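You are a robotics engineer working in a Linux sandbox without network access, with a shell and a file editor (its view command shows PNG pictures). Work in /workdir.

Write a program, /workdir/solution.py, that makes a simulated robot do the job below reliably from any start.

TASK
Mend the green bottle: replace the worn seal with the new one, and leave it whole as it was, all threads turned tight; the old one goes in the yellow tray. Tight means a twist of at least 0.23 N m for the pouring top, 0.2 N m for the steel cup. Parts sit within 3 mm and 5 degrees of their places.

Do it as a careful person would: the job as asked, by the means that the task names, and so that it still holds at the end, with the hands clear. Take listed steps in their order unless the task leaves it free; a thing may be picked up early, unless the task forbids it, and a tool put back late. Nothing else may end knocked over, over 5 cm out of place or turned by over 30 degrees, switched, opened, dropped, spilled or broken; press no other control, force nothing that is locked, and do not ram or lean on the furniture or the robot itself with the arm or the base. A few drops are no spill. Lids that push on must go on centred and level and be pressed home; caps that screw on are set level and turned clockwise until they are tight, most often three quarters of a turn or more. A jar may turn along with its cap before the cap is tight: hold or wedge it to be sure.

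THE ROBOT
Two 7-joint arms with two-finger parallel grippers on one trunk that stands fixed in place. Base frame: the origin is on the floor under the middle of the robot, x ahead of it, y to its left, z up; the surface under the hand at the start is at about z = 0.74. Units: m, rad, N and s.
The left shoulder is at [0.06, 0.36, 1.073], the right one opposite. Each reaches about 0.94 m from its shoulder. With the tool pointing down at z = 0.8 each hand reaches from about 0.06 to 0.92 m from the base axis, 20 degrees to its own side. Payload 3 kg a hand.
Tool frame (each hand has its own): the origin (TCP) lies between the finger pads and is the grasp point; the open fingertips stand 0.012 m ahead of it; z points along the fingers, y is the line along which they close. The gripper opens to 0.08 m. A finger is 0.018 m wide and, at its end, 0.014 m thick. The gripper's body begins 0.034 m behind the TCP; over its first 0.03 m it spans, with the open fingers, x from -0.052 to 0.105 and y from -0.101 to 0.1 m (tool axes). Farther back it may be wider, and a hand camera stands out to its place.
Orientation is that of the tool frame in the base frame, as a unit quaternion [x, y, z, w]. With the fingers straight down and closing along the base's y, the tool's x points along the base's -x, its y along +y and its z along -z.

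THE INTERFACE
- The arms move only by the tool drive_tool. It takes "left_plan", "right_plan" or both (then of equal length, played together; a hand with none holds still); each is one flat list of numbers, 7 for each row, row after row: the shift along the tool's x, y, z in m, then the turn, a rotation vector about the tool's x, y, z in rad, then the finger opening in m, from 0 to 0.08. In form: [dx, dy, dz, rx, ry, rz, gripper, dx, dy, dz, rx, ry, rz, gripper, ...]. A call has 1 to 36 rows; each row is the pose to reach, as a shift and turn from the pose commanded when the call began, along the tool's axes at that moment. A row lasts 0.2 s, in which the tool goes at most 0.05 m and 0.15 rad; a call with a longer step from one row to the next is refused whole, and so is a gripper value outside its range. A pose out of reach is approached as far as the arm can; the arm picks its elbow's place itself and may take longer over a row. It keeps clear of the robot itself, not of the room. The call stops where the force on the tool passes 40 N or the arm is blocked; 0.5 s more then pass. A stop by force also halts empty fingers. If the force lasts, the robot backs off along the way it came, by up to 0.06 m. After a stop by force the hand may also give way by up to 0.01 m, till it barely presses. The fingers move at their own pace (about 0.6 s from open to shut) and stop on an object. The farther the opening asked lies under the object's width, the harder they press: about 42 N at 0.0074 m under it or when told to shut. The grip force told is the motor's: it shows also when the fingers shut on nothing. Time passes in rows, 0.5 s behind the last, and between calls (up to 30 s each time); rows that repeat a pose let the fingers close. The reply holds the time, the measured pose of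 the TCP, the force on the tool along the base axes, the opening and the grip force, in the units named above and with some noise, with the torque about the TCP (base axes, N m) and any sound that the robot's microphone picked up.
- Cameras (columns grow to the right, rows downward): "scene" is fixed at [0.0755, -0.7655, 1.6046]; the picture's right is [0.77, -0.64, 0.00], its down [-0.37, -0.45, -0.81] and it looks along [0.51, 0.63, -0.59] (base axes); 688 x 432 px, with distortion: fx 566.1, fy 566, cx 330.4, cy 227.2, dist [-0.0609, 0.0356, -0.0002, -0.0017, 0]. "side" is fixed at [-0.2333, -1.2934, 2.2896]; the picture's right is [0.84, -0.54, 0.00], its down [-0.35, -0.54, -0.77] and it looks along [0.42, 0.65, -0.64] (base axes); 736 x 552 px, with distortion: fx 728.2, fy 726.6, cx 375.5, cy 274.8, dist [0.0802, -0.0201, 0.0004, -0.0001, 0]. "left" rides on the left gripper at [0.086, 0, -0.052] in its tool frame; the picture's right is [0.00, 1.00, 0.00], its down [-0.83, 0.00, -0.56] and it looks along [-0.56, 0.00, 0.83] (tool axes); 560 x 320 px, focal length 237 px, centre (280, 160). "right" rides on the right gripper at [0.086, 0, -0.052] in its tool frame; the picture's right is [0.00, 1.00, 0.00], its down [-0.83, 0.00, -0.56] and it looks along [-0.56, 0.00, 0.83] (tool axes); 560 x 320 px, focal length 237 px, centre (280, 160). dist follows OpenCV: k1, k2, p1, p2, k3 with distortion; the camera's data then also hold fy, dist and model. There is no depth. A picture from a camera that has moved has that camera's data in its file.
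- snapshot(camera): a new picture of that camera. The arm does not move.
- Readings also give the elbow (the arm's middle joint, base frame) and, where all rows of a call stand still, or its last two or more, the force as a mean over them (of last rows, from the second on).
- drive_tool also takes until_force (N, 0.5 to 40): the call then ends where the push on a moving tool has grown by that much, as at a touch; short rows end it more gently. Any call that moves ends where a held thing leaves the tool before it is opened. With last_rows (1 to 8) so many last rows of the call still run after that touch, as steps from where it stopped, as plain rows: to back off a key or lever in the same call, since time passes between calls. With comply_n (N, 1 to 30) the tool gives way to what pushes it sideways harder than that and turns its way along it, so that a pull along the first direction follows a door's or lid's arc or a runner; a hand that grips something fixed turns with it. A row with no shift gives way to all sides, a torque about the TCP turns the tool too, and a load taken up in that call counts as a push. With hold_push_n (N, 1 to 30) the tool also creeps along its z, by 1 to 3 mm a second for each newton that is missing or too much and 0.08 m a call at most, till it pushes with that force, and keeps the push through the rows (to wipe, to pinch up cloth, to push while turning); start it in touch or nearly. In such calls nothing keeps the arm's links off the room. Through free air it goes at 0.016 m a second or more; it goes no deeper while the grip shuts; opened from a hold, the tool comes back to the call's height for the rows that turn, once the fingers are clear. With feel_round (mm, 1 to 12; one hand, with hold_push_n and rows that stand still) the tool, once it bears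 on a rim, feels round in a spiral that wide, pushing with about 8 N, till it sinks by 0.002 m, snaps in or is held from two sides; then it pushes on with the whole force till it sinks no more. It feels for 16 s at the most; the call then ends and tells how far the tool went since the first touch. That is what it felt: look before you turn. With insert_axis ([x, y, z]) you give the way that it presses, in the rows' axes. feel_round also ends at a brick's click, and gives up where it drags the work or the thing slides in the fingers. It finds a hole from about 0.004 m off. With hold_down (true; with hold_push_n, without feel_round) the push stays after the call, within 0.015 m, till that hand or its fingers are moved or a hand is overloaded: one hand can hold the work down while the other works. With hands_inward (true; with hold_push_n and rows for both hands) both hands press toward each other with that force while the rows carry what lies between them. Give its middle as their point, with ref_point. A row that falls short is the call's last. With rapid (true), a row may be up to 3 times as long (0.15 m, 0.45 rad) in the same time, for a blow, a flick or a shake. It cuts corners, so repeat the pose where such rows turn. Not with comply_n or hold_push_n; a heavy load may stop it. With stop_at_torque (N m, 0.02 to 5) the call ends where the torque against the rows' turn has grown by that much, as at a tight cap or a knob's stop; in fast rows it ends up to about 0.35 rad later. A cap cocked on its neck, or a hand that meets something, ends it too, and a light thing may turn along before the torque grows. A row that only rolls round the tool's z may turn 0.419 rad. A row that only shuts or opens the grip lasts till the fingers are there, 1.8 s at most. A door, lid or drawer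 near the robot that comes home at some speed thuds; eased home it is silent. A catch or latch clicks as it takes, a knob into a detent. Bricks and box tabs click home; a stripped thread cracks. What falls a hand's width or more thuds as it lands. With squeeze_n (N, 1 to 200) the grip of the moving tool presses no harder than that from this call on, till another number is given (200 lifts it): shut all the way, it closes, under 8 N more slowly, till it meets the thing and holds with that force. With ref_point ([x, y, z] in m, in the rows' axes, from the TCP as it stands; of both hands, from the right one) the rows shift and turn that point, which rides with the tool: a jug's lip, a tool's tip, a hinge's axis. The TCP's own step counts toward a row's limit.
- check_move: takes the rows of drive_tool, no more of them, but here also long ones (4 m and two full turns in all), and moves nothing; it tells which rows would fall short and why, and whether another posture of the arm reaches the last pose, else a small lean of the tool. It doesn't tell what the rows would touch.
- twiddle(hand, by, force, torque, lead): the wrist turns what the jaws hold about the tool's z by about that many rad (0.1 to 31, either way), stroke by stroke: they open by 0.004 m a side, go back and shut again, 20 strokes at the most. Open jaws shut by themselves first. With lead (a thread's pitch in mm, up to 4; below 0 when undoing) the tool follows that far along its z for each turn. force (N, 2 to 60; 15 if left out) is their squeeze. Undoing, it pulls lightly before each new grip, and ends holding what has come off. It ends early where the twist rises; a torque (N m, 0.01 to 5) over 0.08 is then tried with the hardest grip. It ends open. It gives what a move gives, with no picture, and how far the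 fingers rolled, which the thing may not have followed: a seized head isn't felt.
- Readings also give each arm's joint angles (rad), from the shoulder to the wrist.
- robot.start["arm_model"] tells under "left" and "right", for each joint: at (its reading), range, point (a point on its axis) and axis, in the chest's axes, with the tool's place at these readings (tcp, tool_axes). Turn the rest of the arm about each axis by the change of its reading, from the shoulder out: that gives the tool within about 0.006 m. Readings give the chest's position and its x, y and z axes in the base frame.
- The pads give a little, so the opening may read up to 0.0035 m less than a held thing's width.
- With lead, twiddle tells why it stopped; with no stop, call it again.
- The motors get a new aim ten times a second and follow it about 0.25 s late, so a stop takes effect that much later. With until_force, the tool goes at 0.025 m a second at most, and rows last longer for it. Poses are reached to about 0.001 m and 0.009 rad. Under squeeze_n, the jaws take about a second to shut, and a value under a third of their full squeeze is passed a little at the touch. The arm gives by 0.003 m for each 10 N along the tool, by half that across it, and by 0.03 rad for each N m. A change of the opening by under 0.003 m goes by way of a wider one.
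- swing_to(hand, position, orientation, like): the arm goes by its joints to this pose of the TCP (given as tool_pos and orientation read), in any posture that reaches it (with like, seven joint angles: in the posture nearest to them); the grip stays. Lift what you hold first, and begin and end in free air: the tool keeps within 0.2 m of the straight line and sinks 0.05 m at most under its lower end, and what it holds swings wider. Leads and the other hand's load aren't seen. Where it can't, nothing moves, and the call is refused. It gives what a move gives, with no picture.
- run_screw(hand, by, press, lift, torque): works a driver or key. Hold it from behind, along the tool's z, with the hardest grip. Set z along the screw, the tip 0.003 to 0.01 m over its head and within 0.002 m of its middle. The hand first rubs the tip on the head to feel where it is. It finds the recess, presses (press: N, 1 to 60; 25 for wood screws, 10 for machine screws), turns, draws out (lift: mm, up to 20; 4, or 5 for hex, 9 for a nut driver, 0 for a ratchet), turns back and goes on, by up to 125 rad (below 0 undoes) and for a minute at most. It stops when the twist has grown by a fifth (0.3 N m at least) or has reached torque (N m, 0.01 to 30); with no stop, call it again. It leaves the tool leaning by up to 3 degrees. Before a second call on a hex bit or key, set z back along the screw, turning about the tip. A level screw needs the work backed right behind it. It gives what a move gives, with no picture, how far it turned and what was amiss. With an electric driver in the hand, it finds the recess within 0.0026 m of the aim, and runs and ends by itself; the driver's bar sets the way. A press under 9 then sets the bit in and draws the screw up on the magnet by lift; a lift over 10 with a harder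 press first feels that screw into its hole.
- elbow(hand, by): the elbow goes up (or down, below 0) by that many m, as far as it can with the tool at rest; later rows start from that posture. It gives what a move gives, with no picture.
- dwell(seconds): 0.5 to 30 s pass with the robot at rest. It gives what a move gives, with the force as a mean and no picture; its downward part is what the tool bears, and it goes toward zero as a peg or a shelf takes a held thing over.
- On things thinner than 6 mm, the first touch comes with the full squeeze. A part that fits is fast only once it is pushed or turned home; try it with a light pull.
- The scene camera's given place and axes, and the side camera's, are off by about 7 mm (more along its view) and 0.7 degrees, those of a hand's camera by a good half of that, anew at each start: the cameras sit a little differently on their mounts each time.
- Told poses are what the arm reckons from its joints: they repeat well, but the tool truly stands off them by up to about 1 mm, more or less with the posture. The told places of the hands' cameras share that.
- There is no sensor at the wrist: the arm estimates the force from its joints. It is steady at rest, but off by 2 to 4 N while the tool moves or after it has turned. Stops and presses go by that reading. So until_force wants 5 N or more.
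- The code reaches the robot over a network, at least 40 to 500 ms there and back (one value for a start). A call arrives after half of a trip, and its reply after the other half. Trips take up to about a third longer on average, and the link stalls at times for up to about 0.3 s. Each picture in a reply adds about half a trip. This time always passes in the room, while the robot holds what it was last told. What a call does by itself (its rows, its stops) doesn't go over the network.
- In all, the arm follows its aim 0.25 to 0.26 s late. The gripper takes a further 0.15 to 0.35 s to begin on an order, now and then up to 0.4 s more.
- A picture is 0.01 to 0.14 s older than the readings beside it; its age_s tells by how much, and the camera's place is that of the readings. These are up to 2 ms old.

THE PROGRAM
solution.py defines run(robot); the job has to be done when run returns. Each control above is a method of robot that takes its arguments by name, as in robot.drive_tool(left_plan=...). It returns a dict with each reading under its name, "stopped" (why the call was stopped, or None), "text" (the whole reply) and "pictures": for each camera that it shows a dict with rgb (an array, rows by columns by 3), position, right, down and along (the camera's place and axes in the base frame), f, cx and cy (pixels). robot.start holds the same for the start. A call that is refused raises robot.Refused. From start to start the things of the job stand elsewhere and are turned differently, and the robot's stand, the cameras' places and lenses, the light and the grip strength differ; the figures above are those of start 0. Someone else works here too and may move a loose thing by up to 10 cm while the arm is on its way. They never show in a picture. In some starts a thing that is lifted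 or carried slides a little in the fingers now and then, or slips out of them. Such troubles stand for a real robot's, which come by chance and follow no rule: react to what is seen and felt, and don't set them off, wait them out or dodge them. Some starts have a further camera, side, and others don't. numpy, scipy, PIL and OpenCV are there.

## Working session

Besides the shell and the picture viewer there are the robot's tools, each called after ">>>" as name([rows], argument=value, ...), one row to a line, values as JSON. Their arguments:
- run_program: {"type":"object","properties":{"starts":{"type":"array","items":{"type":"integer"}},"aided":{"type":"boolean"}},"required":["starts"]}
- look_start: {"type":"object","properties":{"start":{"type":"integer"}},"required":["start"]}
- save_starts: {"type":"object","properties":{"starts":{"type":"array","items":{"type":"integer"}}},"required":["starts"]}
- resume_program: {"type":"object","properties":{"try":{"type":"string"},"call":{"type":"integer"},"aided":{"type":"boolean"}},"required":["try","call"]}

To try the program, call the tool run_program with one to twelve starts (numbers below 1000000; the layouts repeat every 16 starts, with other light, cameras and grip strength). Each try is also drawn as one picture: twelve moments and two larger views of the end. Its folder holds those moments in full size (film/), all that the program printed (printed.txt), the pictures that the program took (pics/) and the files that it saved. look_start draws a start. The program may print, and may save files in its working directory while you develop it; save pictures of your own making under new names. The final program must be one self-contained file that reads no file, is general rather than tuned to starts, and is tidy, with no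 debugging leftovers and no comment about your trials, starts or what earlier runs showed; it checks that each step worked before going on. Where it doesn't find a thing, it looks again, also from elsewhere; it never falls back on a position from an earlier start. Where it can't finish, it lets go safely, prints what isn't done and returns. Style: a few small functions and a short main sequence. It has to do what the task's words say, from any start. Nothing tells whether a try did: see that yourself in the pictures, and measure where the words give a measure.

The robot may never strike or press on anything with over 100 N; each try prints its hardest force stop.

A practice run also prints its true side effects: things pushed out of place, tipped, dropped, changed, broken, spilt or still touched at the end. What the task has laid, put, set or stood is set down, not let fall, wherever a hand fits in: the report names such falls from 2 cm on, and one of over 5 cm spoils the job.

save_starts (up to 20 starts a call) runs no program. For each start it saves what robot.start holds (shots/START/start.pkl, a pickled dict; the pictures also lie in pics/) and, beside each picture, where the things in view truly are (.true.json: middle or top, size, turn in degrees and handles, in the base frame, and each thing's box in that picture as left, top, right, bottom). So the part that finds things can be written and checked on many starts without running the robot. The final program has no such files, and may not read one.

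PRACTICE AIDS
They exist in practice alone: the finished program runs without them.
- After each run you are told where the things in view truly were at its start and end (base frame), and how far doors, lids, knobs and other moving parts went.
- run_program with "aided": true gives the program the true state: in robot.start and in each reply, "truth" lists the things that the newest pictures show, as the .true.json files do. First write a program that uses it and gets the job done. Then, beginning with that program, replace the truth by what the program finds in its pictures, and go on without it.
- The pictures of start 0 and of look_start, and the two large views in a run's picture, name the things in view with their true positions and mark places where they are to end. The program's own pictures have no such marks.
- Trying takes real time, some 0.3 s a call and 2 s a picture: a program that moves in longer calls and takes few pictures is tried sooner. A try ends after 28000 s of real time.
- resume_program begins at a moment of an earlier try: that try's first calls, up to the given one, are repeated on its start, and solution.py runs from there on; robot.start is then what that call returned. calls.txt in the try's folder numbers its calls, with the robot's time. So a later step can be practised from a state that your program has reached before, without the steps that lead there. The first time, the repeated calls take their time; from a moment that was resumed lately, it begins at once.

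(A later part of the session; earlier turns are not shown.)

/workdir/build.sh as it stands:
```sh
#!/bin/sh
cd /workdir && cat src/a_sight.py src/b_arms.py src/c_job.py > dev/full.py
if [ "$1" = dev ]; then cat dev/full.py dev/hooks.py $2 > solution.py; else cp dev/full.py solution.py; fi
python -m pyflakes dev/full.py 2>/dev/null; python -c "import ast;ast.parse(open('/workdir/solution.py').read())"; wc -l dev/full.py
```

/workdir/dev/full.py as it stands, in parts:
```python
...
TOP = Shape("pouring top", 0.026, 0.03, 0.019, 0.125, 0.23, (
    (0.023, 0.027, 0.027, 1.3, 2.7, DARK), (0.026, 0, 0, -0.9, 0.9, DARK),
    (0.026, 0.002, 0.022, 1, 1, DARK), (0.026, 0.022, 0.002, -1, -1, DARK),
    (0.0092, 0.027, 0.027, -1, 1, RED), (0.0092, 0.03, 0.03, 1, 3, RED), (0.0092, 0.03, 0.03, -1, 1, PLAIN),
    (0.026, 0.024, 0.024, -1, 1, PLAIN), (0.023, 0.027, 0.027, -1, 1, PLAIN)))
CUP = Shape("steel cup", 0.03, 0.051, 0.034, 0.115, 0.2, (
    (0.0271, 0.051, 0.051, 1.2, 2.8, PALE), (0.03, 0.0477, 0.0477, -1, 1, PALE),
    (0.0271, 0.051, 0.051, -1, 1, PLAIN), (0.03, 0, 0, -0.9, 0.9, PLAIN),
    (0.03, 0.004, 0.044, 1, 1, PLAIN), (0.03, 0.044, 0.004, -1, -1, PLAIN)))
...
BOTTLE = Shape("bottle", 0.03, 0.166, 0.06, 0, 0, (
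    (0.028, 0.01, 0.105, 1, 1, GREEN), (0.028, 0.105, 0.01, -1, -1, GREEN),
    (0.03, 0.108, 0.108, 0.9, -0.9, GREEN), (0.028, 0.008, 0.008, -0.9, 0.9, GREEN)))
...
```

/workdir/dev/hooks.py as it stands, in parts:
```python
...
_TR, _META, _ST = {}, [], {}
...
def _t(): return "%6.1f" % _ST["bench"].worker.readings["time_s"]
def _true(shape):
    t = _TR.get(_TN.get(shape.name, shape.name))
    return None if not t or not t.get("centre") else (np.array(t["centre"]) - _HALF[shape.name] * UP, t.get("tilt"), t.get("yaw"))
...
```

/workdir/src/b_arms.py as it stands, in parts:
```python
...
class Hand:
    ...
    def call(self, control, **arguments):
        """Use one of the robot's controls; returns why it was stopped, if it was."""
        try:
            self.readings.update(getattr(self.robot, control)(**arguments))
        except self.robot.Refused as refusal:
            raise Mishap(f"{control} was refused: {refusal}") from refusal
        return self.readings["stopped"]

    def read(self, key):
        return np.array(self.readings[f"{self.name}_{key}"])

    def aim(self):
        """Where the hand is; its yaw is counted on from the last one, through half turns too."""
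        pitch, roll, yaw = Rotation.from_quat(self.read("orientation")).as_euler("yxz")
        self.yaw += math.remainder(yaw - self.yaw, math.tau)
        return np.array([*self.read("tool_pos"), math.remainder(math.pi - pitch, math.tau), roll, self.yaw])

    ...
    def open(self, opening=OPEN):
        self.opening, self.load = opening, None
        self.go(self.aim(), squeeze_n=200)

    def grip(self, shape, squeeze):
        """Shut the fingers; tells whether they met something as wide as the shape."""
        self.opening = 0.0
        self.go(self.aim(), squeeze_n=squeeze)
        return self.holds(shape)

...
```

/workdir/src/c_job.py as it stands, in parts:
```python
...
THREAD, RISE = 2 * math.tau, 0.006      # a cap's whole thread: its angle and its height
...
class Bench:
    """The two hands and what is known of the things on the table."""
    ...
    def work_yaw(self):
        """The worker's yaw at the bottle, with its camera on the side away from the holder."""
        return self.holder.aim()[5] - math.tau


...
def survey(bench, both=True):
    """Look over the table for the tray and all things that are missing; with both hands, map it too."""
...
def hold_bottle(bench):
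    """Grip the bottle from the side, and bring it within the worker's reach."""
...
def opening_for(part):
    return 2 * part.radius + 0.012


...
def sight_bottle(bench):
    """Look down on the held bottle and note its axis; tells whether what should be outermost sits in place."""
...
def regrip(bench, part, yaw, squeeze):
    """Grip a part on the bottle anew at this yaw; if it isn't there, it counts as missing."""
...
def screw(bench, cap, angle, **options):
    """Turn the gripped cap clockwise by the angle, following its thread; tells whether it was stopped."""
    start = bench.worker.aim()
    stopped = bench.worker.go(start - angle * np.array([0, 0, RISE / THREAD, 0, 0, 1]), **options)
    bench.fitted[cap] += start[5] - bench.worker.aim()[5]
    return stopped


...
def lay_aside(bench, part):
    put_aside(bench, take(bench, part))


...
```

View /workdir/start0/pics/000_side.png

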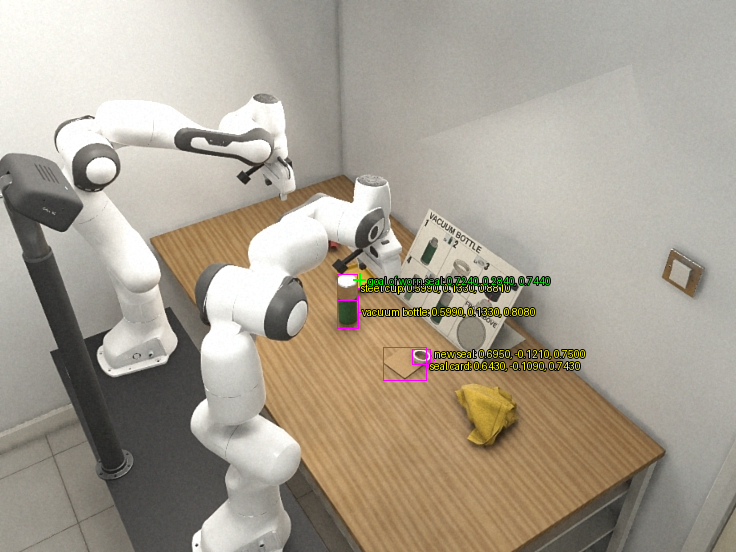

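```bash
cd /workdir && cat > dev/e11.py <<'EOF'

def run(robot):
    bench = Bench(robot); _ST['bench']=bench
    survey(bench); hold_bottle(bench); sight_bottle(bench)
    w,h=bench.worker,bench.holder
    out=open('exp.txt','w')
    def log(tag,cap,ref):
        t,bt=_true(cap),_true(BOTTLE)
        print("%s %-8s wyaw %8.1f hyaw %7.1f Tz %5.2f %5.2f  grip %.1f %.1f q7 %.4f true %s %s tilt %s"%(_t(),tag,(w.aim()[5]-ref[0])*1e3,(h.aim()[5]-ref[1])*1e3,w.read("wrist_torque")[2],h.read("wrist_torque")[2],w.read("grip_force"),h.read("grip_force"),w.read("joint angles")[6],t[2],bt[2],bt[1]),file=out,flush=True)
    def turn(a):
        w.call("drive_tool",left_plan=[0,0,0,0,0,float(a),0.0])
    def dwell(cap,ref,n=2):
        for i in range(n): w.call("dwell",seconds=0.5); log("dwell",cap,ref)
    def series(cap):
        for sq in (14,22):
            regrip(bench,cap,bench.work_yaw(),200); ref=(w.aim()[5],h.aim()[5])
            print("loosen",cap.name,file=out)
            for i in range(8): turn(-0.04); log("-40",cap,ref)
            regrip(bench,cap,bench.work_yaw()+0.3,sq); ref=(w.aim()[5],h.aim()[5])
            print("tighten",cap.name,sq,file=out); dwell(cap,ref,1)
            for i in range(14): turn(0.04); log("+40 %d"%(40*(i+1)),cap,ref)
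            dwell(cap,ref); w.open(opening_for(cap)); log("open",cap,ref); dwell(cap,ref)
            for k in range(2):
                w.grip(cap,sq); log("grip",cap,ref); screw(bench,cap,0.15,turn=0.08); log("+150",cap,ref); dwell(cap,ref,1); w.open(opening_for(cap)); log("open",cap,ref); dwell(cap,ref,1)
    series(CUP)
    bench.fitted[CUP]=THREAD
    lay_aside(bench,CUP); sight_bottle(bench)
    series(TOP)
EOF
./build.sh dev dev/e11.py
```

```text
938 dev/full.py
```

>>> run_program(starts=[2,11], aided=true)

```text
start 2: the program ran to its end; ended at 310 s after 262 calls; force stops 0; side effects: tea flask is still touched; picture: runs/015_start2/film.png
truly, at the start (base frame, m): vacuum bottle middle [0.717, 0.1, 0.808], turned -154.0 degrees; new seal middle [0.841, 0.011, 0.745], turned 128.0 degrees; steel cup middle [0.717, 0.1, 0.881], turned -154.0 degrees; scrap tray top [0.813, 0.246, 0.744], turned -79.0 degrees; seal card middle [0.727, -0.122, 0.743], turned -104.0 degrees; yellow tray middle [0.813, 0.246, 0.751], turned -79.0 degrees
truly, at the end (base frame, m): vacuum bottle middle [0.714, 0.096, 0.809], turned -167.0 degrees; new seal middle [0.841, 0.011, 0.745], turned 128.0 degrees; pouring top middle [0.714, 0.099, 0.881], turned -171.0 degrees; steel cup middle [0.442, 0.267, 0.765], turned -147.0 degrees; worn seal middle [0.714, 0.098, 0.861], turned -169.0 degrees; scrap tray top [0.813, 0.246, 0.744], turned -79.0 degrees; yellow tray middle [0.813, 0.246, 0.751], turned -79.0 degrees; seal card middle [0.727, -0.122, 0.743], turned -104.0 degrees; leaflet middle [1.007, 0.083, 0.873], turned -90.0 degrees
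     ** moved steel cup [0.714, 0.099, 0.884] -> [0.718, 0.096, 0.885] tilt 1
 180.0     screw False wound 279 Tz 0.18 0.54 F [-7.4 -1.2  4.9] true z 0.8595 yaw -89.0 tilt 1 bottle z 0.7405 yaw -169.0
 187.4       ** moved steel cup [0.714, 0.099, 0.885] -> [0.719, 0.095, 0.886] tilt 1
 187.4     screw False wound 169 Tz 0.11 0.41 F [-8.3 -0.9  4.1] true z 0.8605 yaw 20.0 tilt 1 bottle z 0.7405 yaw -169.0
 194.4       ** moved steel cup [0.714, 0.099, 0.886] -> [0.72, 0.095, 0.887] tilt 2
 194.4     screw False wound 59 Tz 0.19 0.41 F [-11.2  -0.6   6.4] true z 0.8615 yaw 122.0 tilt 2 bottle z 0.7405 yaw -169.0
 196.9       ** moved steel cup [0.72, 0.095, 0.887] -> [0.715, 0.097, 0.886] tilt 1
 201.9       ** moved steel cup [0.715, 0.099, 0.887] -> [0.721, 0.095, 0.888] tilt 2
 201.9     screw False wound -52 Tz 0.20 0.28 F [-8.7  0.9  3.8] true z 0.8625 yaw -136.0 tilt 2 bottle z 0.7405 yaw -168.0
 205.3       ** moved steel cup [0.721, 0.095, 0.888] -> [0.724, 0.096, 0.927] tilt 3
 205.3     best_grip left steel cup [0.44 0.27] cost 0.14 lean,yaw [-1.0, -63.0]
 208.6       ++ in hand steel cup [-6.7 -0.5 33.3] tilt 3 at [0.4395 0.2699 0.8039]
 209.7     see_load steel cup hang 33.4 tilt 3.2 err [-0.5  1.8 -0.2] tilt 3.2/3
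 213.5       >> left ["stopped in row 7 (left hand): the force on the tool changed by as much as was asked; the commanded pose now lies on the row's line, as far along as the tool got"] F [-0.1 -0.7 -1.5] p [0.4387 0.2743 0.7751]
 213.5     lower steel cup off [0.4 0.2 1.7] F [-0.1 -0.7 -1.5] true [0.441  0.268  0.7415] tilt 2 to bottle [-273.  171.]
 217.1     measure steel cup [0.4416 0.2683 0.7399] like 0.99 err [-0.4  1.3  0.4] tilt 0.7/0
 222.5     measure pouring top [0.7155 0.0998 0.867 ] like 0.85 err [0.5 0.8 1. ] tilt 0.0/2
 257.8     grip left pouring top True w 0.0511 f 13.6
 258.8     screw False wound 728 Tz 0.44 0.05 F [ 1.4 -0.6 -0.3] true z 0.8660 yaw -169.0 tilt 2 bottle z 0.7405 yaw -168.0
 263.9     grip left pouring top True w 0.0511 f 13.5
 264.8     screw False wound 736 Tz 0.36 0.15 F [ 2.5 -1.4 -1.4] true z 0.8660 yaw -169.0 tilt 2 bottle z 0.7405 yaw -168.0
 299.8     grip left pouring top True w 0.0509 f 22.6
 300.7     screw False wound 744 Tz 0.55 -0.38 F [-0.9 -1.5 -3.3] true z 0.8660 yaw -171.0 tilt 2 bottle z 0.7405 yaw -168.0
 305.7     grip left pouring top True w 0.0509 f 23.0
 306.7     screw False wound 751 Tz 0.63 -0.35 F [-1.7  0.6 -2. ] true z 0.8660 yaw -172.0 tilt 2 bottle z 0.7405 yaw -168.0

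start 11: the program ran to its end; ended at 303 s after 262 calls; force stops 0; side effects: tea flask is still touched; picture: runs/015_start11/film.png
truly, at the start (base frame, m): vacuum bottle middle [0.644, -0.071, 0.808], turned -95.0 degrees; new seal middle [0.78, -0.002, 0.745], turned -176.0 degrees; steel cup middle [0.644, -0.071, 0.881], turned -95.0 degrees; scrap tray top [0.695, 0.124, 0.744], turned -125.0 degrees; yellow tray middle [0.695, 0.124, 0.751], turned -125.0 degrees; red baby t-shirt middle [0.773, 0.417, 0.76], its own corners (two of the hem, then the upper outer ends) [[0.729, 0.438, 0.741], [0.761, 0.434, 0.742], [0.711, 0.447, 0.743], [0.804, 0.363, 0.741]], the middle of its top edge [0.781, 0.486, 0.742], 28% lying open; seal card middle [0.699, -0.23, 0.743], turned -92.0 degrees
truly, at the end (base frame, m): vacuum bottle middle [0.643, -0.069, 0.809], turned -109.0 degrees; new seal middle [0.78, -0.002, 0.745], turned -176.0 degrees; pouring top middle [0.643, -0.069, 0.88], turned -113.0 degrees; steel cup middle [0.44, 0.12, 0.765], turned -77.0 degrees; worn seal middle [0.643, -0.069, 0.86], turned -110.0 degrees; scrap tray top [0.695, 0.124, 0.744], turned -125.0 degrees; seal card middle [0.699, -0.23, 0.743], turned -92.0 degrees; yellow tray middle [0.695, 0.124, 0.751], turned -125.0 degrees; leaflet middle [0.923, 0.001, 0.873], turned -90.0 degrees
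0.40 err [ 0.3 -0.4  0.3] tilt 0.0/0
 155.6     screw False wound 610 Tz -0.22 0.09 F [-1.9  0.6  1.6] true z 0.8565 yaw 3.0 tilt 0 bottle z 0.7405 yaw -105.0
 162.1     screw False wound 500 Tz -0.21 0.08 F [-1.2  0.3 -0.6] true z 0.8575 yaw 113.0 tilt 0 bottle z 0.7405 yaw -105.0
 168.6     screw False wound 389 Tz -0.32 0.00 F [-1.8  1.  -1.4] true z 0.8575 yaw -137.0 tilt 0 bottle z 0.7405 yaw -105.0
 174.9     screw False wound 280 Tz -0.20 0.13 F [-1.3 -0.3  0.8] true z 0.8585 yaw -27.0 tilt 0 bottle z 0.7405 yaw -105.0
 181.3     screw False wound 169 Tz -0.45 0.21 F [-2.1 -1.7 -0.1] true z 0.8595 yaw 83.0 tilt 0 bottle z 0.7405 yaw -105.0
 187.9     screw False wound 59 Tz -0.38 0.06 F [-0.9 -2.  -0.6] true z 0.8605 yaw -167.0 tilt 0 bottle z 0.7405 yaw -105.0
 194.4     screw False wound -51 Tz -0.35 0.12 F [-1.   0.1 -0.2] true z 0.8615 yaw -56.0 tilt 0 bottle z 0.7405 yaw -105.0
 197.7       ** moved steel cup [0.643, -0.069, 0.887] -> [0.643, -0.069, 0.927] tilt 0
 197.7     best_grip left steel cup [0.44 0.12] cost 0.12 lean,yaw [-0.0, -82.0]
 200.7       ++ in hand steel cup [ 0.7 -0.  33.6] tilt 0 at [0.4401 0.1202 0.8041]
 201.8     see_load steel cup hang 33.8 tilt 0.4 err [ 0.7 -0.4 -0.2] tilt 0.4/0
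 206.2       >> left ["stopped in row 8 (left hand): the force on the tool changed by as much as was asked; the commanded pose now lies on the row's line, as far along as the tool got"] F [ 0.5 -0.1 -0.3] p [0.4395 0.1192 0.7739]
 206.2     lower steel cup off [-0.3 -0.1  0.1] F [ 0.5 -0.1 -0.3] true [0.44   0.12   0.7405] tilt 0 to bottle [-203.  189.]
 210.1     measure steel cup [0.4393 0.1198 0.74  ] like 0.99 err [-0.7 -0.2  0.5] tilt 0.3/0
 215.3     measure pouring top [ 0.6425 -0.0695  0.8652] like 0.84 err [-0.5 -0.5  0.2] tilt 0.0/0
 250.9     grip left pouring top True w 0.0510 f 11.8
 251.8     screw False wound 728 Tz 0.32 -0.41 F [ 2.1  1.  -0.7] true z 0.8650 yaw -107.0 tilt 0 bottle z 0.7405 yaw -106.0
 256.6     grip left pouring top True w 0.0510 f 12.1
 257.6     screw False wound 736 Tz -0.01 -0.21 F [ 1.5  1.8 -0.8] true z 0.8650 yaw -107.0 tilt 0 bottle z 0.7405 yaw -106.0
 293.5     grip left pouring top True w 0.0510 f 22.1
 294.5     screw False wound 743 Tz 0.24 -0.42 F [2.5 0.4 0.1] true z 0.8650 yaw -111.0 tilt 0 bottle z 0.7405 yaw -107.0
 298.9     grip left pouring top True w 0.0505 f 21.8
 299.8     screw False wound 751 Tz 0.45 -0.62 F [-0.4  0.1 -0.5] true z 0.8650 yaw -114.0 tilt 0 bottle z 0.7405 yaw -110.0
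```

```bash
cd /workdir && cat runs/015_start2/exp.txt | cut -c1-110
```

```text
loosen steel cup
  64.0 -40      wyaw     25.6 hyaw    10.2 Tz  0.17  0.76  grip 23.3 23.6 q7 -1.3880 true -152.0 -153.0 tilt 0
  64.8 -40      wyaw     62.8 hyaw     9.4 Tz  0.18  0.72  grip 22.7 23.3 q7 -1.3540 true -150.0 -153.0 tilt 0
  65.5 -40      wyaw    105.3 hyaw     9.4 Tz  0.22  0.78  grip 22.9 23.2 q7 -1.3160 true -147.0 -153.0 tilt 0
  66.3 -40      wyaw    140.8 hyaw     9.4 Tz  0.21  0.67  grip 23.4 23.2 q7 -1.2810 true -145.0 -153.0 tilt 0
  67.1 -40      wyaw    187.5 hyaw     8.2 Tz  0.19  0.62  grip 23.1 23.0 q7 -1.2390 true -143.0 -153.0 tilt 0
  67.8 -40      wyaw    222.9 hyaw     8.2 Tz  0.17  0.63  grip 23.1 23.4 q7 -1.2080 true -141.0 -153.0 tilt 0
  68.6 -40      wyaw    263.9 hyaw     7.1 Tz  0.19  0.58  grip 22.8 23.1 q7 -1.1690 true -138.0 -153.0 tilt 0
  69.3 -40      wyaw    309.2 hyaw     4.2 Tz  0.25  0.50  grip 23.1 22.6 q7 -1.1270 true -136.0 -153.0 tilt 0
tighten steel cup 14
  73.9 dwell    wyaw     -0.0 hyaw     0.8 Tz  0.34  0.42  grip 13.3 23.1 q7 -1.1260 true -136.0 -153.0 tilt 0
  74.7 +40 40   wyaw    -28.3 hyaw    -7.1 Tz  0.56  0.23  grip 13.0 23.5 q7 -1.1520 true -137.0 -154.0 tilt 0
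  75.5 +40 80   wyaw    -72.2 hyaw    -7.1 Tz  0.63  0.17  grip 13.0 22.6 q7 -1.1940 true -140.0 -154.0 tilt 0
  76.2 +40 120  wyaw   -107.6 hyaw    -7.1 Tz  0.69  0.13  grip 14.1 23.0 q7 -1.2250 true -142.0 -154.0 tilt 0
  77.0 +40 160  wyaw   -148.6 hyaw    -8.3 Tz  0.66  0.08  grip 13.5 22.5 q7 -1.2620 true -144.0 -154.0 tilt 0
  77.8 +40 200  wyaw   -188.3 hyaw    -9.4 Tz  0.73  0.12  grip 12.7 23.0 q7 -1.2990 true -147.0 -154.0 tilt 0
  78.6 +40 240  wyaw   -226.7 hyaw    -8.3 Tz  0.73  0.13  grip 12.9 23.3 q7 -1.3350 true -149.0 -154.0 tilt 0
  79.4 +40 280  wyaw   -265.1 hyaw   -10.2 Tz  0.77  0.13  grip 13.0 23.1 q7 -1.3680 true -151.0 -154.0 tilt 0
  80.1 +40 320  wyaw   -309.5 hyaw    -9.4 Tz  0.76  0.12  grip 13.3 23.6 q7 -1.4100 true -154.0 -154.0 tilt 0
  80.9 +40 360  wyaw   -349.5 hyaw    -6.3 Tz  0.67  0.15  grip 13.3 23.4 q7 -1.4470 true -154.0 -154.0 tilt 0
  81.8 +40 400  wyaw   -391.1 hyaw    -7.1 Tz  0.66  0.13  grip 13.8 22.6 q7 -1.4850 true -154.0 -154.0 tilt 0
  82.7 +40 440  wyaw   -434.4 hyaw    -8.2 Tz  0.64  0.18  grip 12.8 22.9 q7 -1.5240 true -154.0 -154.0 tilt 0
  83.4 +40 480  wyaw   -472.1 hyaw    -8.2 Tz  0.59  0.22  grip 12.2 23.3 q7 -1.5570 true -154.0 -154.0 tilt 0
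  84.7 +40 520  wyaw   -514.3 hyaw    -5.1 Tz  0.47  0.21  grip 13.4 22.7 q7 -1.5990 true -154.0 -154.0 tilt 0
  85.5 +40 560  wyaw   -546.5 hyaw    -9.4 Tz  0.68  0.13  grip 12.8 23.3 q7 -1.6270 true -154.0 -154.0 tilt 0
  86.5 dwell    wyaw   -546.6 hyaw    -8.1 Tz  0.67  0.08  grip 12.2 23.1 q7 -1.6250 true -154.0 -154.0 tilt 0
  87.6 dwell    wyaw   -549.3 hyaw    -8.1 Tz  0.78  0.05  grip 12.9 23.4 q7 -1.6270 true -155.0 -154.0 tilt 0
  88.8 open     wyaw   -558.2 hyaw     0.0 Tz  0.47  0.39  grip 0.1 23.0 q7 -1.6410 true -154.0 -154.0 tilt 0
  89.9 dwell    wyaw   -558.2 hyaw     0.0 Tz  0.47  0.40  grip 0.1 22.9 q7 -1.6410 true -154.0 -154.0 tilt 0
  90.9 dwell    wyaw   -558.2 hyaw     0.0 Tz  0.47  0.40  grip 0.1 23.2 q7 -1.6410 true -154.0 -154.0 tilt 0
  92.3 grip     wyaw   -558.2 hyaw     0.9 Tz  0.47  0.35  grip 13.9 22.4 q7 -1.6410 true -154.0 -154.0 tilt 0
  93.2 +150     wyaw   -699.5 hyaw    -7.1 Tz  0.70  0.18  grip 13.7 21.6 q7 -1.7680 true -162.0 -162.0 tilt 0
  94.3 dwell    wyaw   -699.5 hyaw    -6.2 Tz  0.58  0.36  grip 13.4 21.2 q7 -1.7700 true -162.0 -162.0 tilt 0
  95.8 open     wyaw   -708.5 hyaw    -1.1 Tz  0.45  0.32  grip 0.0 21.6 q7 -1.7780 true -161.0 -161.0 tilt 0
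  96.8 dwell    wyaw   -708.5 hyaw    -1.1 Tz  0.45  0.30  grip 0.1 21.4 q7 -1.7780 true -161.0 -161.0 tilt 0
  98.4 grip     wyaw   -708.5 hyaw     0.2 Tz  0.43  0.35  grip 13.2 21.0 q7 -1.7800 true -161.0 -161.0 tilt 0
  99.4 +150     wyaw   -847.5 hyaw   -12.3 Tz  0.75  0.03  grip 15.1 21.6 q7 -1.9040 true -163.0 -162.0 tilt 1
 100.4 dwell    wyaw   -847.5 hyaw   -11.4 Tz  0.66  0.11  grip 15.3 21.5 q7 -1.9040 true -163.0 -162.0 tilt 1
 101.9 open     wyaw   -858.2 hyaw    -1.1 Tz  0.35  0.45  grip 0.1 20.8 q7 -1.9080 true -162.0 -162.0 tilt 1
 103.0 dwell    wyaw   -856.4 hyaw     1.2 Tz  0.34  0.46  grip 0.1 21.3 q7 -1.9080 true -162.0 -162.0 tilt 1
loosen steel cup
 106.8 -40      wyaw     28.4 hyaw     8.3 Tz  0.02  0.79  grip 22.9 21.3 q7 -1.3790 true -160.0 -161.0 tilt 0
 107.5 -40      wyaw     69.6 hyaw     8.3 Tz  0.07  0.73  grip 23.3 20.9 q7 -1.3420 true -158.0 -161.0 tilt 0
 108.4 -40      wyaw    109.6 hyaw     8.3 Tz  0.01  0.71  grip 22.9 21.4 q7 -1.3060 true -156.0 -161.0 tilt 1
 109.1 -40      wyaw    147.8 hyaw     8.3 Tz  0.07  0.73  grip 22.7 21.1 q7 -1.2710 true -153.0 -161.0 tilt 1
 109.9 -40      wyaw    187.5 hyaw     7.1 Tz  0.12  0.67  grip 23.2 21.0 q7 -1.2360 true -151.0 -161.0 tilt 0
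 110.6 -40      wyaw    228.5 hyaw     7.1 Tz  0.15  0.66  grip 22.6 21.9 q7 -1.1960 true -149.0 -161.0 tilt 0
 111.4 -40      wyaw    273.8 hyaw     4.0 Tz  0.21  0.63  grip 23.3 21.0 q7 -1.1540 true -146.0 -161.0 tilt 0
 112.2 -40      wyaw    312.0 hyaw     3.9 Tz  0.22  0.59  grip 22.8 21.1 q7 -1.1220 true -144.0 -161.0 tilt 1
tighten steel cup 22
 117.1 dwell    wyaw      0.0 hyaw     0.9 Tz  0.41  0.37  grip 23.3 21.7 q7 -1.1170 true -144.0 -162.0 tilt 0
 117.9 +40 40   wyaw    -35.3 hyaw    -5.1 Tz  0.62  0.17  grip 23.3 21.8 q7 -1.1500 true -146.0 -162.0 tilt 0
 118.6 +40 80   wyaw    -72.2 hyaw    -6.2 Tz  0.64  0.18  grip 22.8 21.2 q7 -1.1830 true -149.0 -162.0 tilt 0
 119.4 +40 120  wyaw   -111.7 hyaw    -7.4 Tz  0.62  0.17  grip 22.6 21.3 q7 -1.2220 true -151.0 -162.0 tilt 0
 120.2 +40 160  wyaw   -151.4 hyaw    -9.1 Tz  0.66  0.09  grip 23.1 20.8 q7 -1.2580 true -153.0 -162.0 tilt 0
 120.9 +40 200  wyaw   -192.7 hyaw    -9.1 Tz  0.66  0.06  grip 23.2 21.1 q7 -1.2950 true -155.0 -162.0 tilt 0
 121.7 +40 240  wyaw   -229.6 hyaw    -9.1 Tz  0.76  0.03  grip 23.4 20.8 q7 -1.3260 true -157.0 -162.0 tilt 0
 122.4 +40 280  wyaw   -268.0 hyaw   -10.2 Tz  0.81  0.07  grip 23.3 21.6 q7 -1.3610 true -160.0 -162.0 tilt 0
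 123.2 +40 320  wyaw   -310.8 hyaw   -11.4 Tz  0.81  0.04  grip 22.8 21.5 q7 -1.4030 true -162.0 -162.0 tilt 1
 124.0 +40 360  wyaw   -343.6 hyaw   -17.2 Tz  1.04 -0.23  grip 22.9 21.4 q7 -1.4310 true -164.0 -164.0 tilt 1
 124.7 +40 400  wyaw   -379.6 hyaw   -23.4 Tz  1.13 -0.26  grip 23.4 21.0 q7 -1.4640 true -166.0 -166.0 tilt 1
 125.5 +40 440  wyaw   -418.5 hyaw   -21.2 Tz  1.09 -0.32  grip 22.9 22.8 q7 -1.4970 true -168.0 -168.0 tilt 1
 126.2 +40 480  wyaw   -457.3 hyaw   -22.4 Tz  1.04 -0.44  grip 23.0 22.3 q7 -1.5320 true -169.0 -169.0 tilt 1
 127.0 +40 520  wyaw   -496.7 hyaw   -22.5 Tz  1.11 -0.56  grip 23.3 22.5 q7 -1.5710 true -169.0 -169.0 tilt 1
 127.8 +40 560  wyaw   -540.6 hyaw   -20.4 Tz  0.97 -0.29  grip 23.0 22.6 q7 -1.6090 true -169.0 -169.0 tilt 1
 128.8 dwell    wyaw   -540.6 hyaw   -17.3 Tz  0.98 -0.30  grip 23.5 22.8 q7 -1.6090 true -169.0 -169.0 tilt 1
 129.9 dwell    wyaw   -540.6 hyaw   -20.4 Tz  1.02 -0.38  grip 23.3 22.6 q7 -1.6110 true -169.0 -169.0 tilt 1
 131.4 open     wyaw   -557.8 hyaw     0.0 Tz  0.38  0.30  grip 0.0 22.7 q7 -1.6270 true -168.0 -168.0 tilt 1
 132.4 dwell    wyaw   -557.8 hyaw     0.0 Tz  0.38  0.32  grip 0.1 22.8 q7 -1.6270 true -168.0 -168.0 tilt 1
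 133.6 dwell    wyaw   -557.8 hyaw     0.0 Tz  0.38  0.29  grip 0.1 22.9 q7 -1.6270 true -168.0 -168.0 tilt 1
 135.2 grip     wyaw   -557.8 hyaw     2.1 Tz  0.35  0.14  grip 22.8 22.5 q7 -1.6270 true -168.0 -168.0 tilt 1
 136.2 +150     wyaw   -701.8 hyaw   -10.3 Tz  0.78 -0.14  grip 22.6 22.7 q7 -1.7580 true -168.0 -168.0 tilt 1
 137.3 dwell    wyaw   -701.8 hyaw   -10.3 Tz  0.68 -0.07  grip 22.5 22.6 q7 -1.7580 true -168.0 -168.0 tilt 1
 138.7 open     wyaw   -712.5 hyaw     2.0 Tz  0.42  0.47  grip 0.1 22.8 q7 -1.7700 true -168.0 -168.0 tilt 1
 139.8 dwell    wyaw   -712.5 hyaw    -1.1 Tz  0.43  0.47  grip 0.1 23.7 q7 -1.7700 true -168.0 -168.0 tilt 1
 141.3 grip     wyaw   -712.5 hyaw    -1.0 Tz  0.41  0.44  grip 23.6 23.0 q7 -1.7680 true -167.0 -167.0 tilt 1
 142.2 +150     wyaw   -838.9 hyaw   -17.3 Tz  0.97 -0.11  grip 21.6 23.2 q7 -1.8830 true -170.0 -170.0 tilt 1
 143.3 dwell    wyaw   -838.9 hyaw   -15.4 Tz  1.00 -0.16  grip 22.0 22.7 q7 -1.8810 true -170.0 -170.0 tilt 1
 144.5 open     wyaw   -860.4 hyaw     0.9 Tz  0.46  0.51  grip 0.1 22.7 q7 -1.9040 true -169.0 -169.0 tilt 1
 145.5 dwell    wyaw   -862.3 hyaw     0.9 Tz  0.46  0.49  grip 0.0 22.9 q7 -1.9040 true -169.0 -169.0 tilt 1
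loosen pouring top
 230.2 -40      wyaw     25.6 hyaw    14.1 Tz -0.16  0.92  grip 23.0 22.4 q7 -1.3600 true -166.0 -167.0 tilt 2
 230.9 -40      wyaw     68.4 hyaw    10.1 Tz -0.11  0.91  grip 23.0 22.4 q7 -1.3190 true -164.0 -167.0 tilt 2
 231.7 -40      wyaw    115.3 hyaw     5.0 Tz  0.03  0.64  grip 23.2 22.0 q7 -1.2780 true -161.0 -167.0 tilt 2
 232.4 -40      wyaw    156.5 hyaw     1.8 Tz  0.03  0.59  grip 22.9 22.5 q7 -1.2390 true -159.0 -167.0 tilt 2
 233.2 -40      wyaw    197.5 hyaw     1.9 Tz  0.04  0.58  grip 22.9 22.2 q7 -1.2030 true -157.0 -167.0 tilt 2
 234.0 -40      wyaw    235.7 hyaw     1.9 Tz -0.04  0.63  grip 22.8 22.2 q7 -1.1680 true -154.0 -167.0 tilt 2
 234.7 -40      wyaw    272.5 hyaw     1.9 Tz  0.00  0.51  grip 23.1 21.8 q7 -1.1310 true -152.0 -167.0 tilt 2
 235.5 -40      wyaw    312.1 hyaw     1.9 Tz  0.03  0.47  grip 22.6 22.4 q7 -1.0960 true -150.0 -167.0 tilt 2
tighten pouring top 14
 240.1 dwell    wyaw      0.0 hyaw    -2.3 Tz -0.04  0.44  grip 14.0 21.8 q7 -1.1080 true -150.0 -167.0 tilt 2
 240.8 +40 40   wyaw    -36.8 hyaw    -4.2 Tz  0.06  0.33  grip 13.8 22.3 q7 -1.1450 true -152.0 -167.0 tilt 2
 241.7 +40 80   wyaw    -83.5 hyaw    -3.1 Tz  0.03  0.28  grip 13.4 21.8 q7 -1.1830 true -155.0 -167.0 tilt 2
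 242.4 +40 120  wyaw   -118.9 hyaw    -1.1 Tz  0.03  0.30  grip 13.9 22.3 q7 -1.2150 true -157.0 -167.0 tilt 2
 243.2 +40 160  wyaw   -157.1 hyaw    -1.1 Tz  0.01  0.36  grip 13.3 21.7 q7 -1.2500 true -159.0 -167.0 tilt 2
 244.0 +40 200  wyaw   -195.5 hyaw    -4.2 Tz  0.20  0.35  grip 12.8 22.0 q7 -1.2860 true -161.0 -167.0 tilt 2
 244.7 +40 240  wyaw   -232.3 hyaw    -8.1 Tz  0.32  0.10  grip 13.5 21.9 q7 -1.3190 true -163.0 -168.0 tilt 2
 245.5 +40 280  wyaw   -270.8 hyaw   -12.4 Tz  0.41  0.04  grip 13.7 22.0 q7 -1.3540 true -165.0 -168.0 tilt 2
 246.2 +40 320  wyaw   -305.2 hyaw   -13.2 Tz  0.45  0.06  grip 13.5 22.3 q7 -1.3880 true -167.0 -168.0 tilt 1
 247.0 +40 360  wyaw   -345.2 hyaw   -14.4 Tz  0.50  0.06  grip 13.6 22.4 q7 -1.4240 true -168.0 -168.0 tilt 1
 247.8 +40 400  wyaw   -385.1 hyaw   -13.2 Tz  0.48 -0.02  grip 13.3 21.9 q7 -1.4630 true -169.0 -168.0 tilt 2
 248.5 +40 440  wyaw   -425.6 hyaw   -14.3 Tz  0.44  0.00  grip 13.7 22.7 q7 -1.4990 true -169.0 -168.0 tilt 2
 249.3 +40 480  wyaw   -468.9 hyaw   -14.3 Tz  0.45  0.04  grip 13.4 22.2 q7 -1.5380 true -169.0 -168.0 tilt 2
 250.1 +40 520  wyaw   -508.3 hyaw   -12.3 Tz  0.39  0.02  grip 13.7 22.1 q7 -1.5780 true -169.0 -168.0 tilt 2
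 250.8 +40 560  wyaw   -545.0 hyaw   -12.1 Tz  0.39  0.10  grip 14.4 22.3 q7 -1.6090 true -169.0 -168.0 tilt 2
 251.9 dwell    wyaw   -547.7 hyaw   -13.2 Tz  0.32  0.17  grip 14.3 21.7 q7 -1.6110 true -169.0 -168.0 tilt 1
 252.9 dwell    wyaw   -547.7 hyaw   -11.2 Tz  0.32  0.18  grip 14.1 22.2 q7 -1.6110 true -169.0 -168.0 tilt 1
 254.1 open     wyaw   -565.6 hyaw    -2.1 Tz  0.03  0.35  grip 0.0 22.5 q7 -1.6270 true -168.0 -167.0 tilt 2
 255.2 dwell    wyaw   -565.6 hyaw    -2.1 Tz  0.02  0.37  grip 0.0 22.2 q7 -1.6270 true -168.0 -167.0 tilt 2
 256.2 dwell    wyaw   -565.6 hyaw    -0.2 Tz  0.03  0.36  grip 0.0 22.2 q7 -1.6270 true -168.0 -167.0 tilt 2
 257.8 grip     wyaw   -565.6 hyaw    -0.2 Tz  0.01  0.38  grip 13.6 22.4 q7 -1.6270 true -168.0 -167.0 tilt 2
 258.8 +150     wyaw   -698.9 hyaw   -12.2 Tz  0.44  0.05  grip 13.7 22.1 q7 -1.7490 true -169.0 -168.0 tilt 2
 259.8 dwell    wyaw   -698.9 hyaw   -10.5 Tz  0.41  0.09  grip 13.5 22.2 q7 -1.7490 true -169.0 -168.0 tilt 1
 261.4 open     wyaw   -707.9 hyaw    -1.1 Tz  0.13  0.37  grip 0.0 22.2 q7 -1.7580 true -168.0 -167.0 tilt 2
 262.5 dwell    wyaw   -707.9 hyaw    -0.2 Tz  0.14  0.37  grip 0.1 22.7 q7 -1.7580 true -169.0 -167.0 tilt 2
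 263.9 grip     wyaw   -707.9 hyaw    -2.1 Tz  0.10  0.45  grip 13.5 22.2 q7 -1.7580 true -168.0 -167.0 tilt 2
 264.8 +150     wyaw   -849.4 hyaw    -8.1 Tz  0.36  0.15  grip 12.9 22.1 q7 -1.8850 true -169.0 -168.0 tilt 2
 265.9 dwell    wyaw   -849.4 hyaw    -9.1 Tz  0.34  0.13  grip 13.6 22.5 q7 -1.8850 true -169.0 -168.0 tilt 1
 267.1 open     wyaw   -857.6 hyaw    -0.2 Tz  0.11  0.36  grip 0.0 22.2 q7 -1.8990 true -169.0 -167.0 tilt 2
 268.1 dwell    wyaw   -857.6 hyaw     1.0 Tz  0.09  0.35  grip 0.1 22.5 q7 -1.8990 true -169.0 -167.0 tilt 2
loosen pouring top
 271.7 -40      wyaw     21.2 hyaw    15.3 Tz -0.51  0.80  grip 23.0 22.1 q7 -1.3600 true -167.0 -166.0 tilt 2
 272.5 -40      wyaw     68.4 hyaw    10.2 Tz -0.32  0.66  grip 22.5 22.1 q7 -1.3160 true -165.0 -166.0 tilt 2
 273.2 -40      wyaw    110.9 hyaw     7.0 Tz -0.24  0.50  grip 22.9 21.8 q7 -1.2780 true -162.0 -167.0 tilt 2
 274.0 -40      wyaw    153.4 hyaw     4.2 Tz -0.14  0.46  grip 22.5 21.9 q7 -1.2390 true -160.0 -167.0 tilt 2
 274.8 -40      wyaw    198.8 hyaw     1.9 Tz -0.09  0.25  grip 23.7 22.4 q7 -1.1970 true -157.0 -167.0 tilt 2
 275.5 -40      wyaw    235.7 hyaw     2.0 Tz -0.07  0.22  grip 22.9 22.2 q7 -1.1640 true -155.0 -167.0 tilt 2
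 276.3 -40      wyaw    273.9 hyaw     2.3 Tz -0.10  0.14  grip 23.3 22.2 q7 -1.1270 true -153.0 -167.0 tilt 2
 277.1 -40      wyaw    314.9 hyaw     1.2 Tz -0.08  0.10  grip 22.8 22.1 q7 -1.0890 true -151.0 -167.0 tilt 1
tighten pouring top 22
 281.9 dwell    wyaw     -0.0 hyaw     0.0 Tz  0.08  0.19  grip 23.0 22.1 q7 -1.1010 true -151.0 -167.0 tilt 2
 282.7 +40 40   wyaw    -39.6 hyaw     0.1 Tz  0.08  0.20  grip 22.8 21.7 q7 -1.1360 true -153.0 -167.0 tilt 2
 283.5 +40 80   wyaw    -82.0 hyaw     1.1 Tz  0.06  0.37  grip 23.3 22.3 q7 -1.1750 true -155.0 -167.0 tilt 2
 284.2 +40 120  wyaw   -120.2 hyaw     0.0 Tz  0.05  0.20  grip 22.5 22.2 q7 -1.2110 true -158.0 -167.0 tilt 2
 285.0 +40 160  wyaw   -158.6 hyaw    -1.9 Tz  0.12  0.22  grip 22.7 22.2 q7 -1.2460 true -160.0 -167.0 tilt 2
 285.8 +40 200  wyaw   -198.3 hyaw    -4.0 Tz  0.26  0.03  grip 22.6 21.9 q7 -1.2850 true -162.0 -167.0 tilt 2
 286.5 +40 240  wyaw   -235.2 hyaw    -6.2 Tz  0.35 -0.09  grip 23.3 22.2 q7 -1.3160 true -164.0 -167.0 tilt 2
 287.3 +40 280  wyaw   -270.8 hyaw   -11.1 Tz  0.51 -0.18  grip 23.0 22.5 q7 -1.3510 true -166.0 -168.0 tilt 2
 288.1 +40 320  wyaw   -305.2 hyaw   -15.4 Tz  0.64 -0.27  grip 23.5 22.0 q7 -1.3840 true -168.0 -168.0 tilt 2
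 288.8 +40 360  wyaw   -340.8 hyaw   -19.4 Tz  0.74 -0.41  grip 22.7 22.2 q7 -1.4140 true -170.0 -168.0 tilt 2
 289.6 +40 400  wyaw   -384.0 hyaw   -18.2 Tz  0.74 -0.45  grip 22.7 22.4 q7 -1.4520 true -170.0 -168.0 tilt 1
 290.4 +40 440  wyaw   -420.1 hyaw   -19.3 Tz  0.74 -0.48  grip 23.1 21.5 q7 -1.4870 true -171.0 -168.0 tilt 1
 291.1 +40 480  wyaw   -463.4 hyaw   -18.1 Tz  0.64 -0.57  grip 23.0 21.6 q7 -1.5410 true -171.0 -168.0 tilt 2
 291.9 +40 520  wyaw   -501.1 hyaw   -17.2 Tz  0.70 -0.54  grip 23.0 21.8 q7 -1.5760 true -171.0 -168.0 tilt 2
 292.6 +40 560  wyaw   -540.5 hyaw   -16.1 Tz  0.73 -0.59  grip 22.4 22.1 q7 -1.6110 true -171.0 -168.0 tilt 1
 293.7 dwell    wyaw   -540.5 hyaw   -16.1 Tz  0.67 -0.48  grip 22.4 22.3 q7 -1.6130 true -171.0 -168.0 tilt 1
 294.8 dwell    wyaw   -542.3 hyaw   -14.9 Tz  0.74 -0.58  grip 22.8 21.8 q7 -1.6130 true -171.0 -168.0 tilt 1
 295.9 open     wyaw   -561.1 hyaw     2.1 Tz  0.13  0.03  grip 0.0 21.8 q7 -1.6300 true -170.0 -167.0 tilt 2
 297.0 dwell    wyaw   -561.1 hyaw     2.1 Tz  0.13  0.06  grip 0.0 21.8 q7 -1.6300 true -171.0 -167.0 tilt 2
 298.1 dwell    wyaw   -561.1 hyaw     0.2 Tz  0.14  0.02  grip 0.1 22.0 q7 -1.6300 true -171.0 -167.0 tilt 2
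 299.8 grip     wyaw   -561.1 hyaw     0.2 Tz  0.15  0.04  grip 22.6 22.0 q7 -1.6280 true -170.0 -167.0 tilt 2
 300.7 +150     wyaw   -698.9 hyaw   -11.2 Tz  0.55 -0.38  grip 23.0 22.3 q7 -1.7540 true -171.0 -168.0 tilt 2
 301.8 dwell    wyaw   -698.9 hyaw   -11.1 Tz  0.50 -0.30  grip 22.6 22.4 q7 -1.7560 true -171.0 -168.0 tilt 2
 302.9 open     wyaw   -707.9 hyaw     1.2 Tz  0.13  0.13  grip 0.0 22.1 q7 -1.7660 true -171.0 -167.0 tilt 2
 304.0 dwell    wyaw   -707.9 hyaw     2.3 Tz  0.15  0.11  grip 0.0 22.5 q7 -1.7650 true -171.0 -167.0 tilt 2
 305.7 grip     wyaw   -707.9 hyaw     0.1 Tz  0.14  0.18  grip 23.0 22.2 q7 -1.7610 true -171.0 -167.0 tilt 2
 306.7 +150     wyaw   -844.9 hyaw   -14.1 Tz  0.63 -0.35  grip 22.4 22.3 q7 -1.8880 true -172.0 -168.0 tilt 2
 307.8 dwell    wyaw   -846.8 hyaw   -14.2 Tz  0.56 -0.33  grip 22.4 22.1 q7 -1.8880 true -172.0 -168.0 tilt 2
 309.2 open     wyaw   -863.9 hyaw     1.2 Tz  0.06  0.07  grip 0.1 21.9 q7 -1.9060 true -171.0 -167.0 tilt 2
 310.3 dwell    wyaw   -863.9 hyaw     1.2 Tz  0.06  0.07  grip 0.1 22.2 q7 -1.9060 true -171.0 -167.0 tilt 2
```

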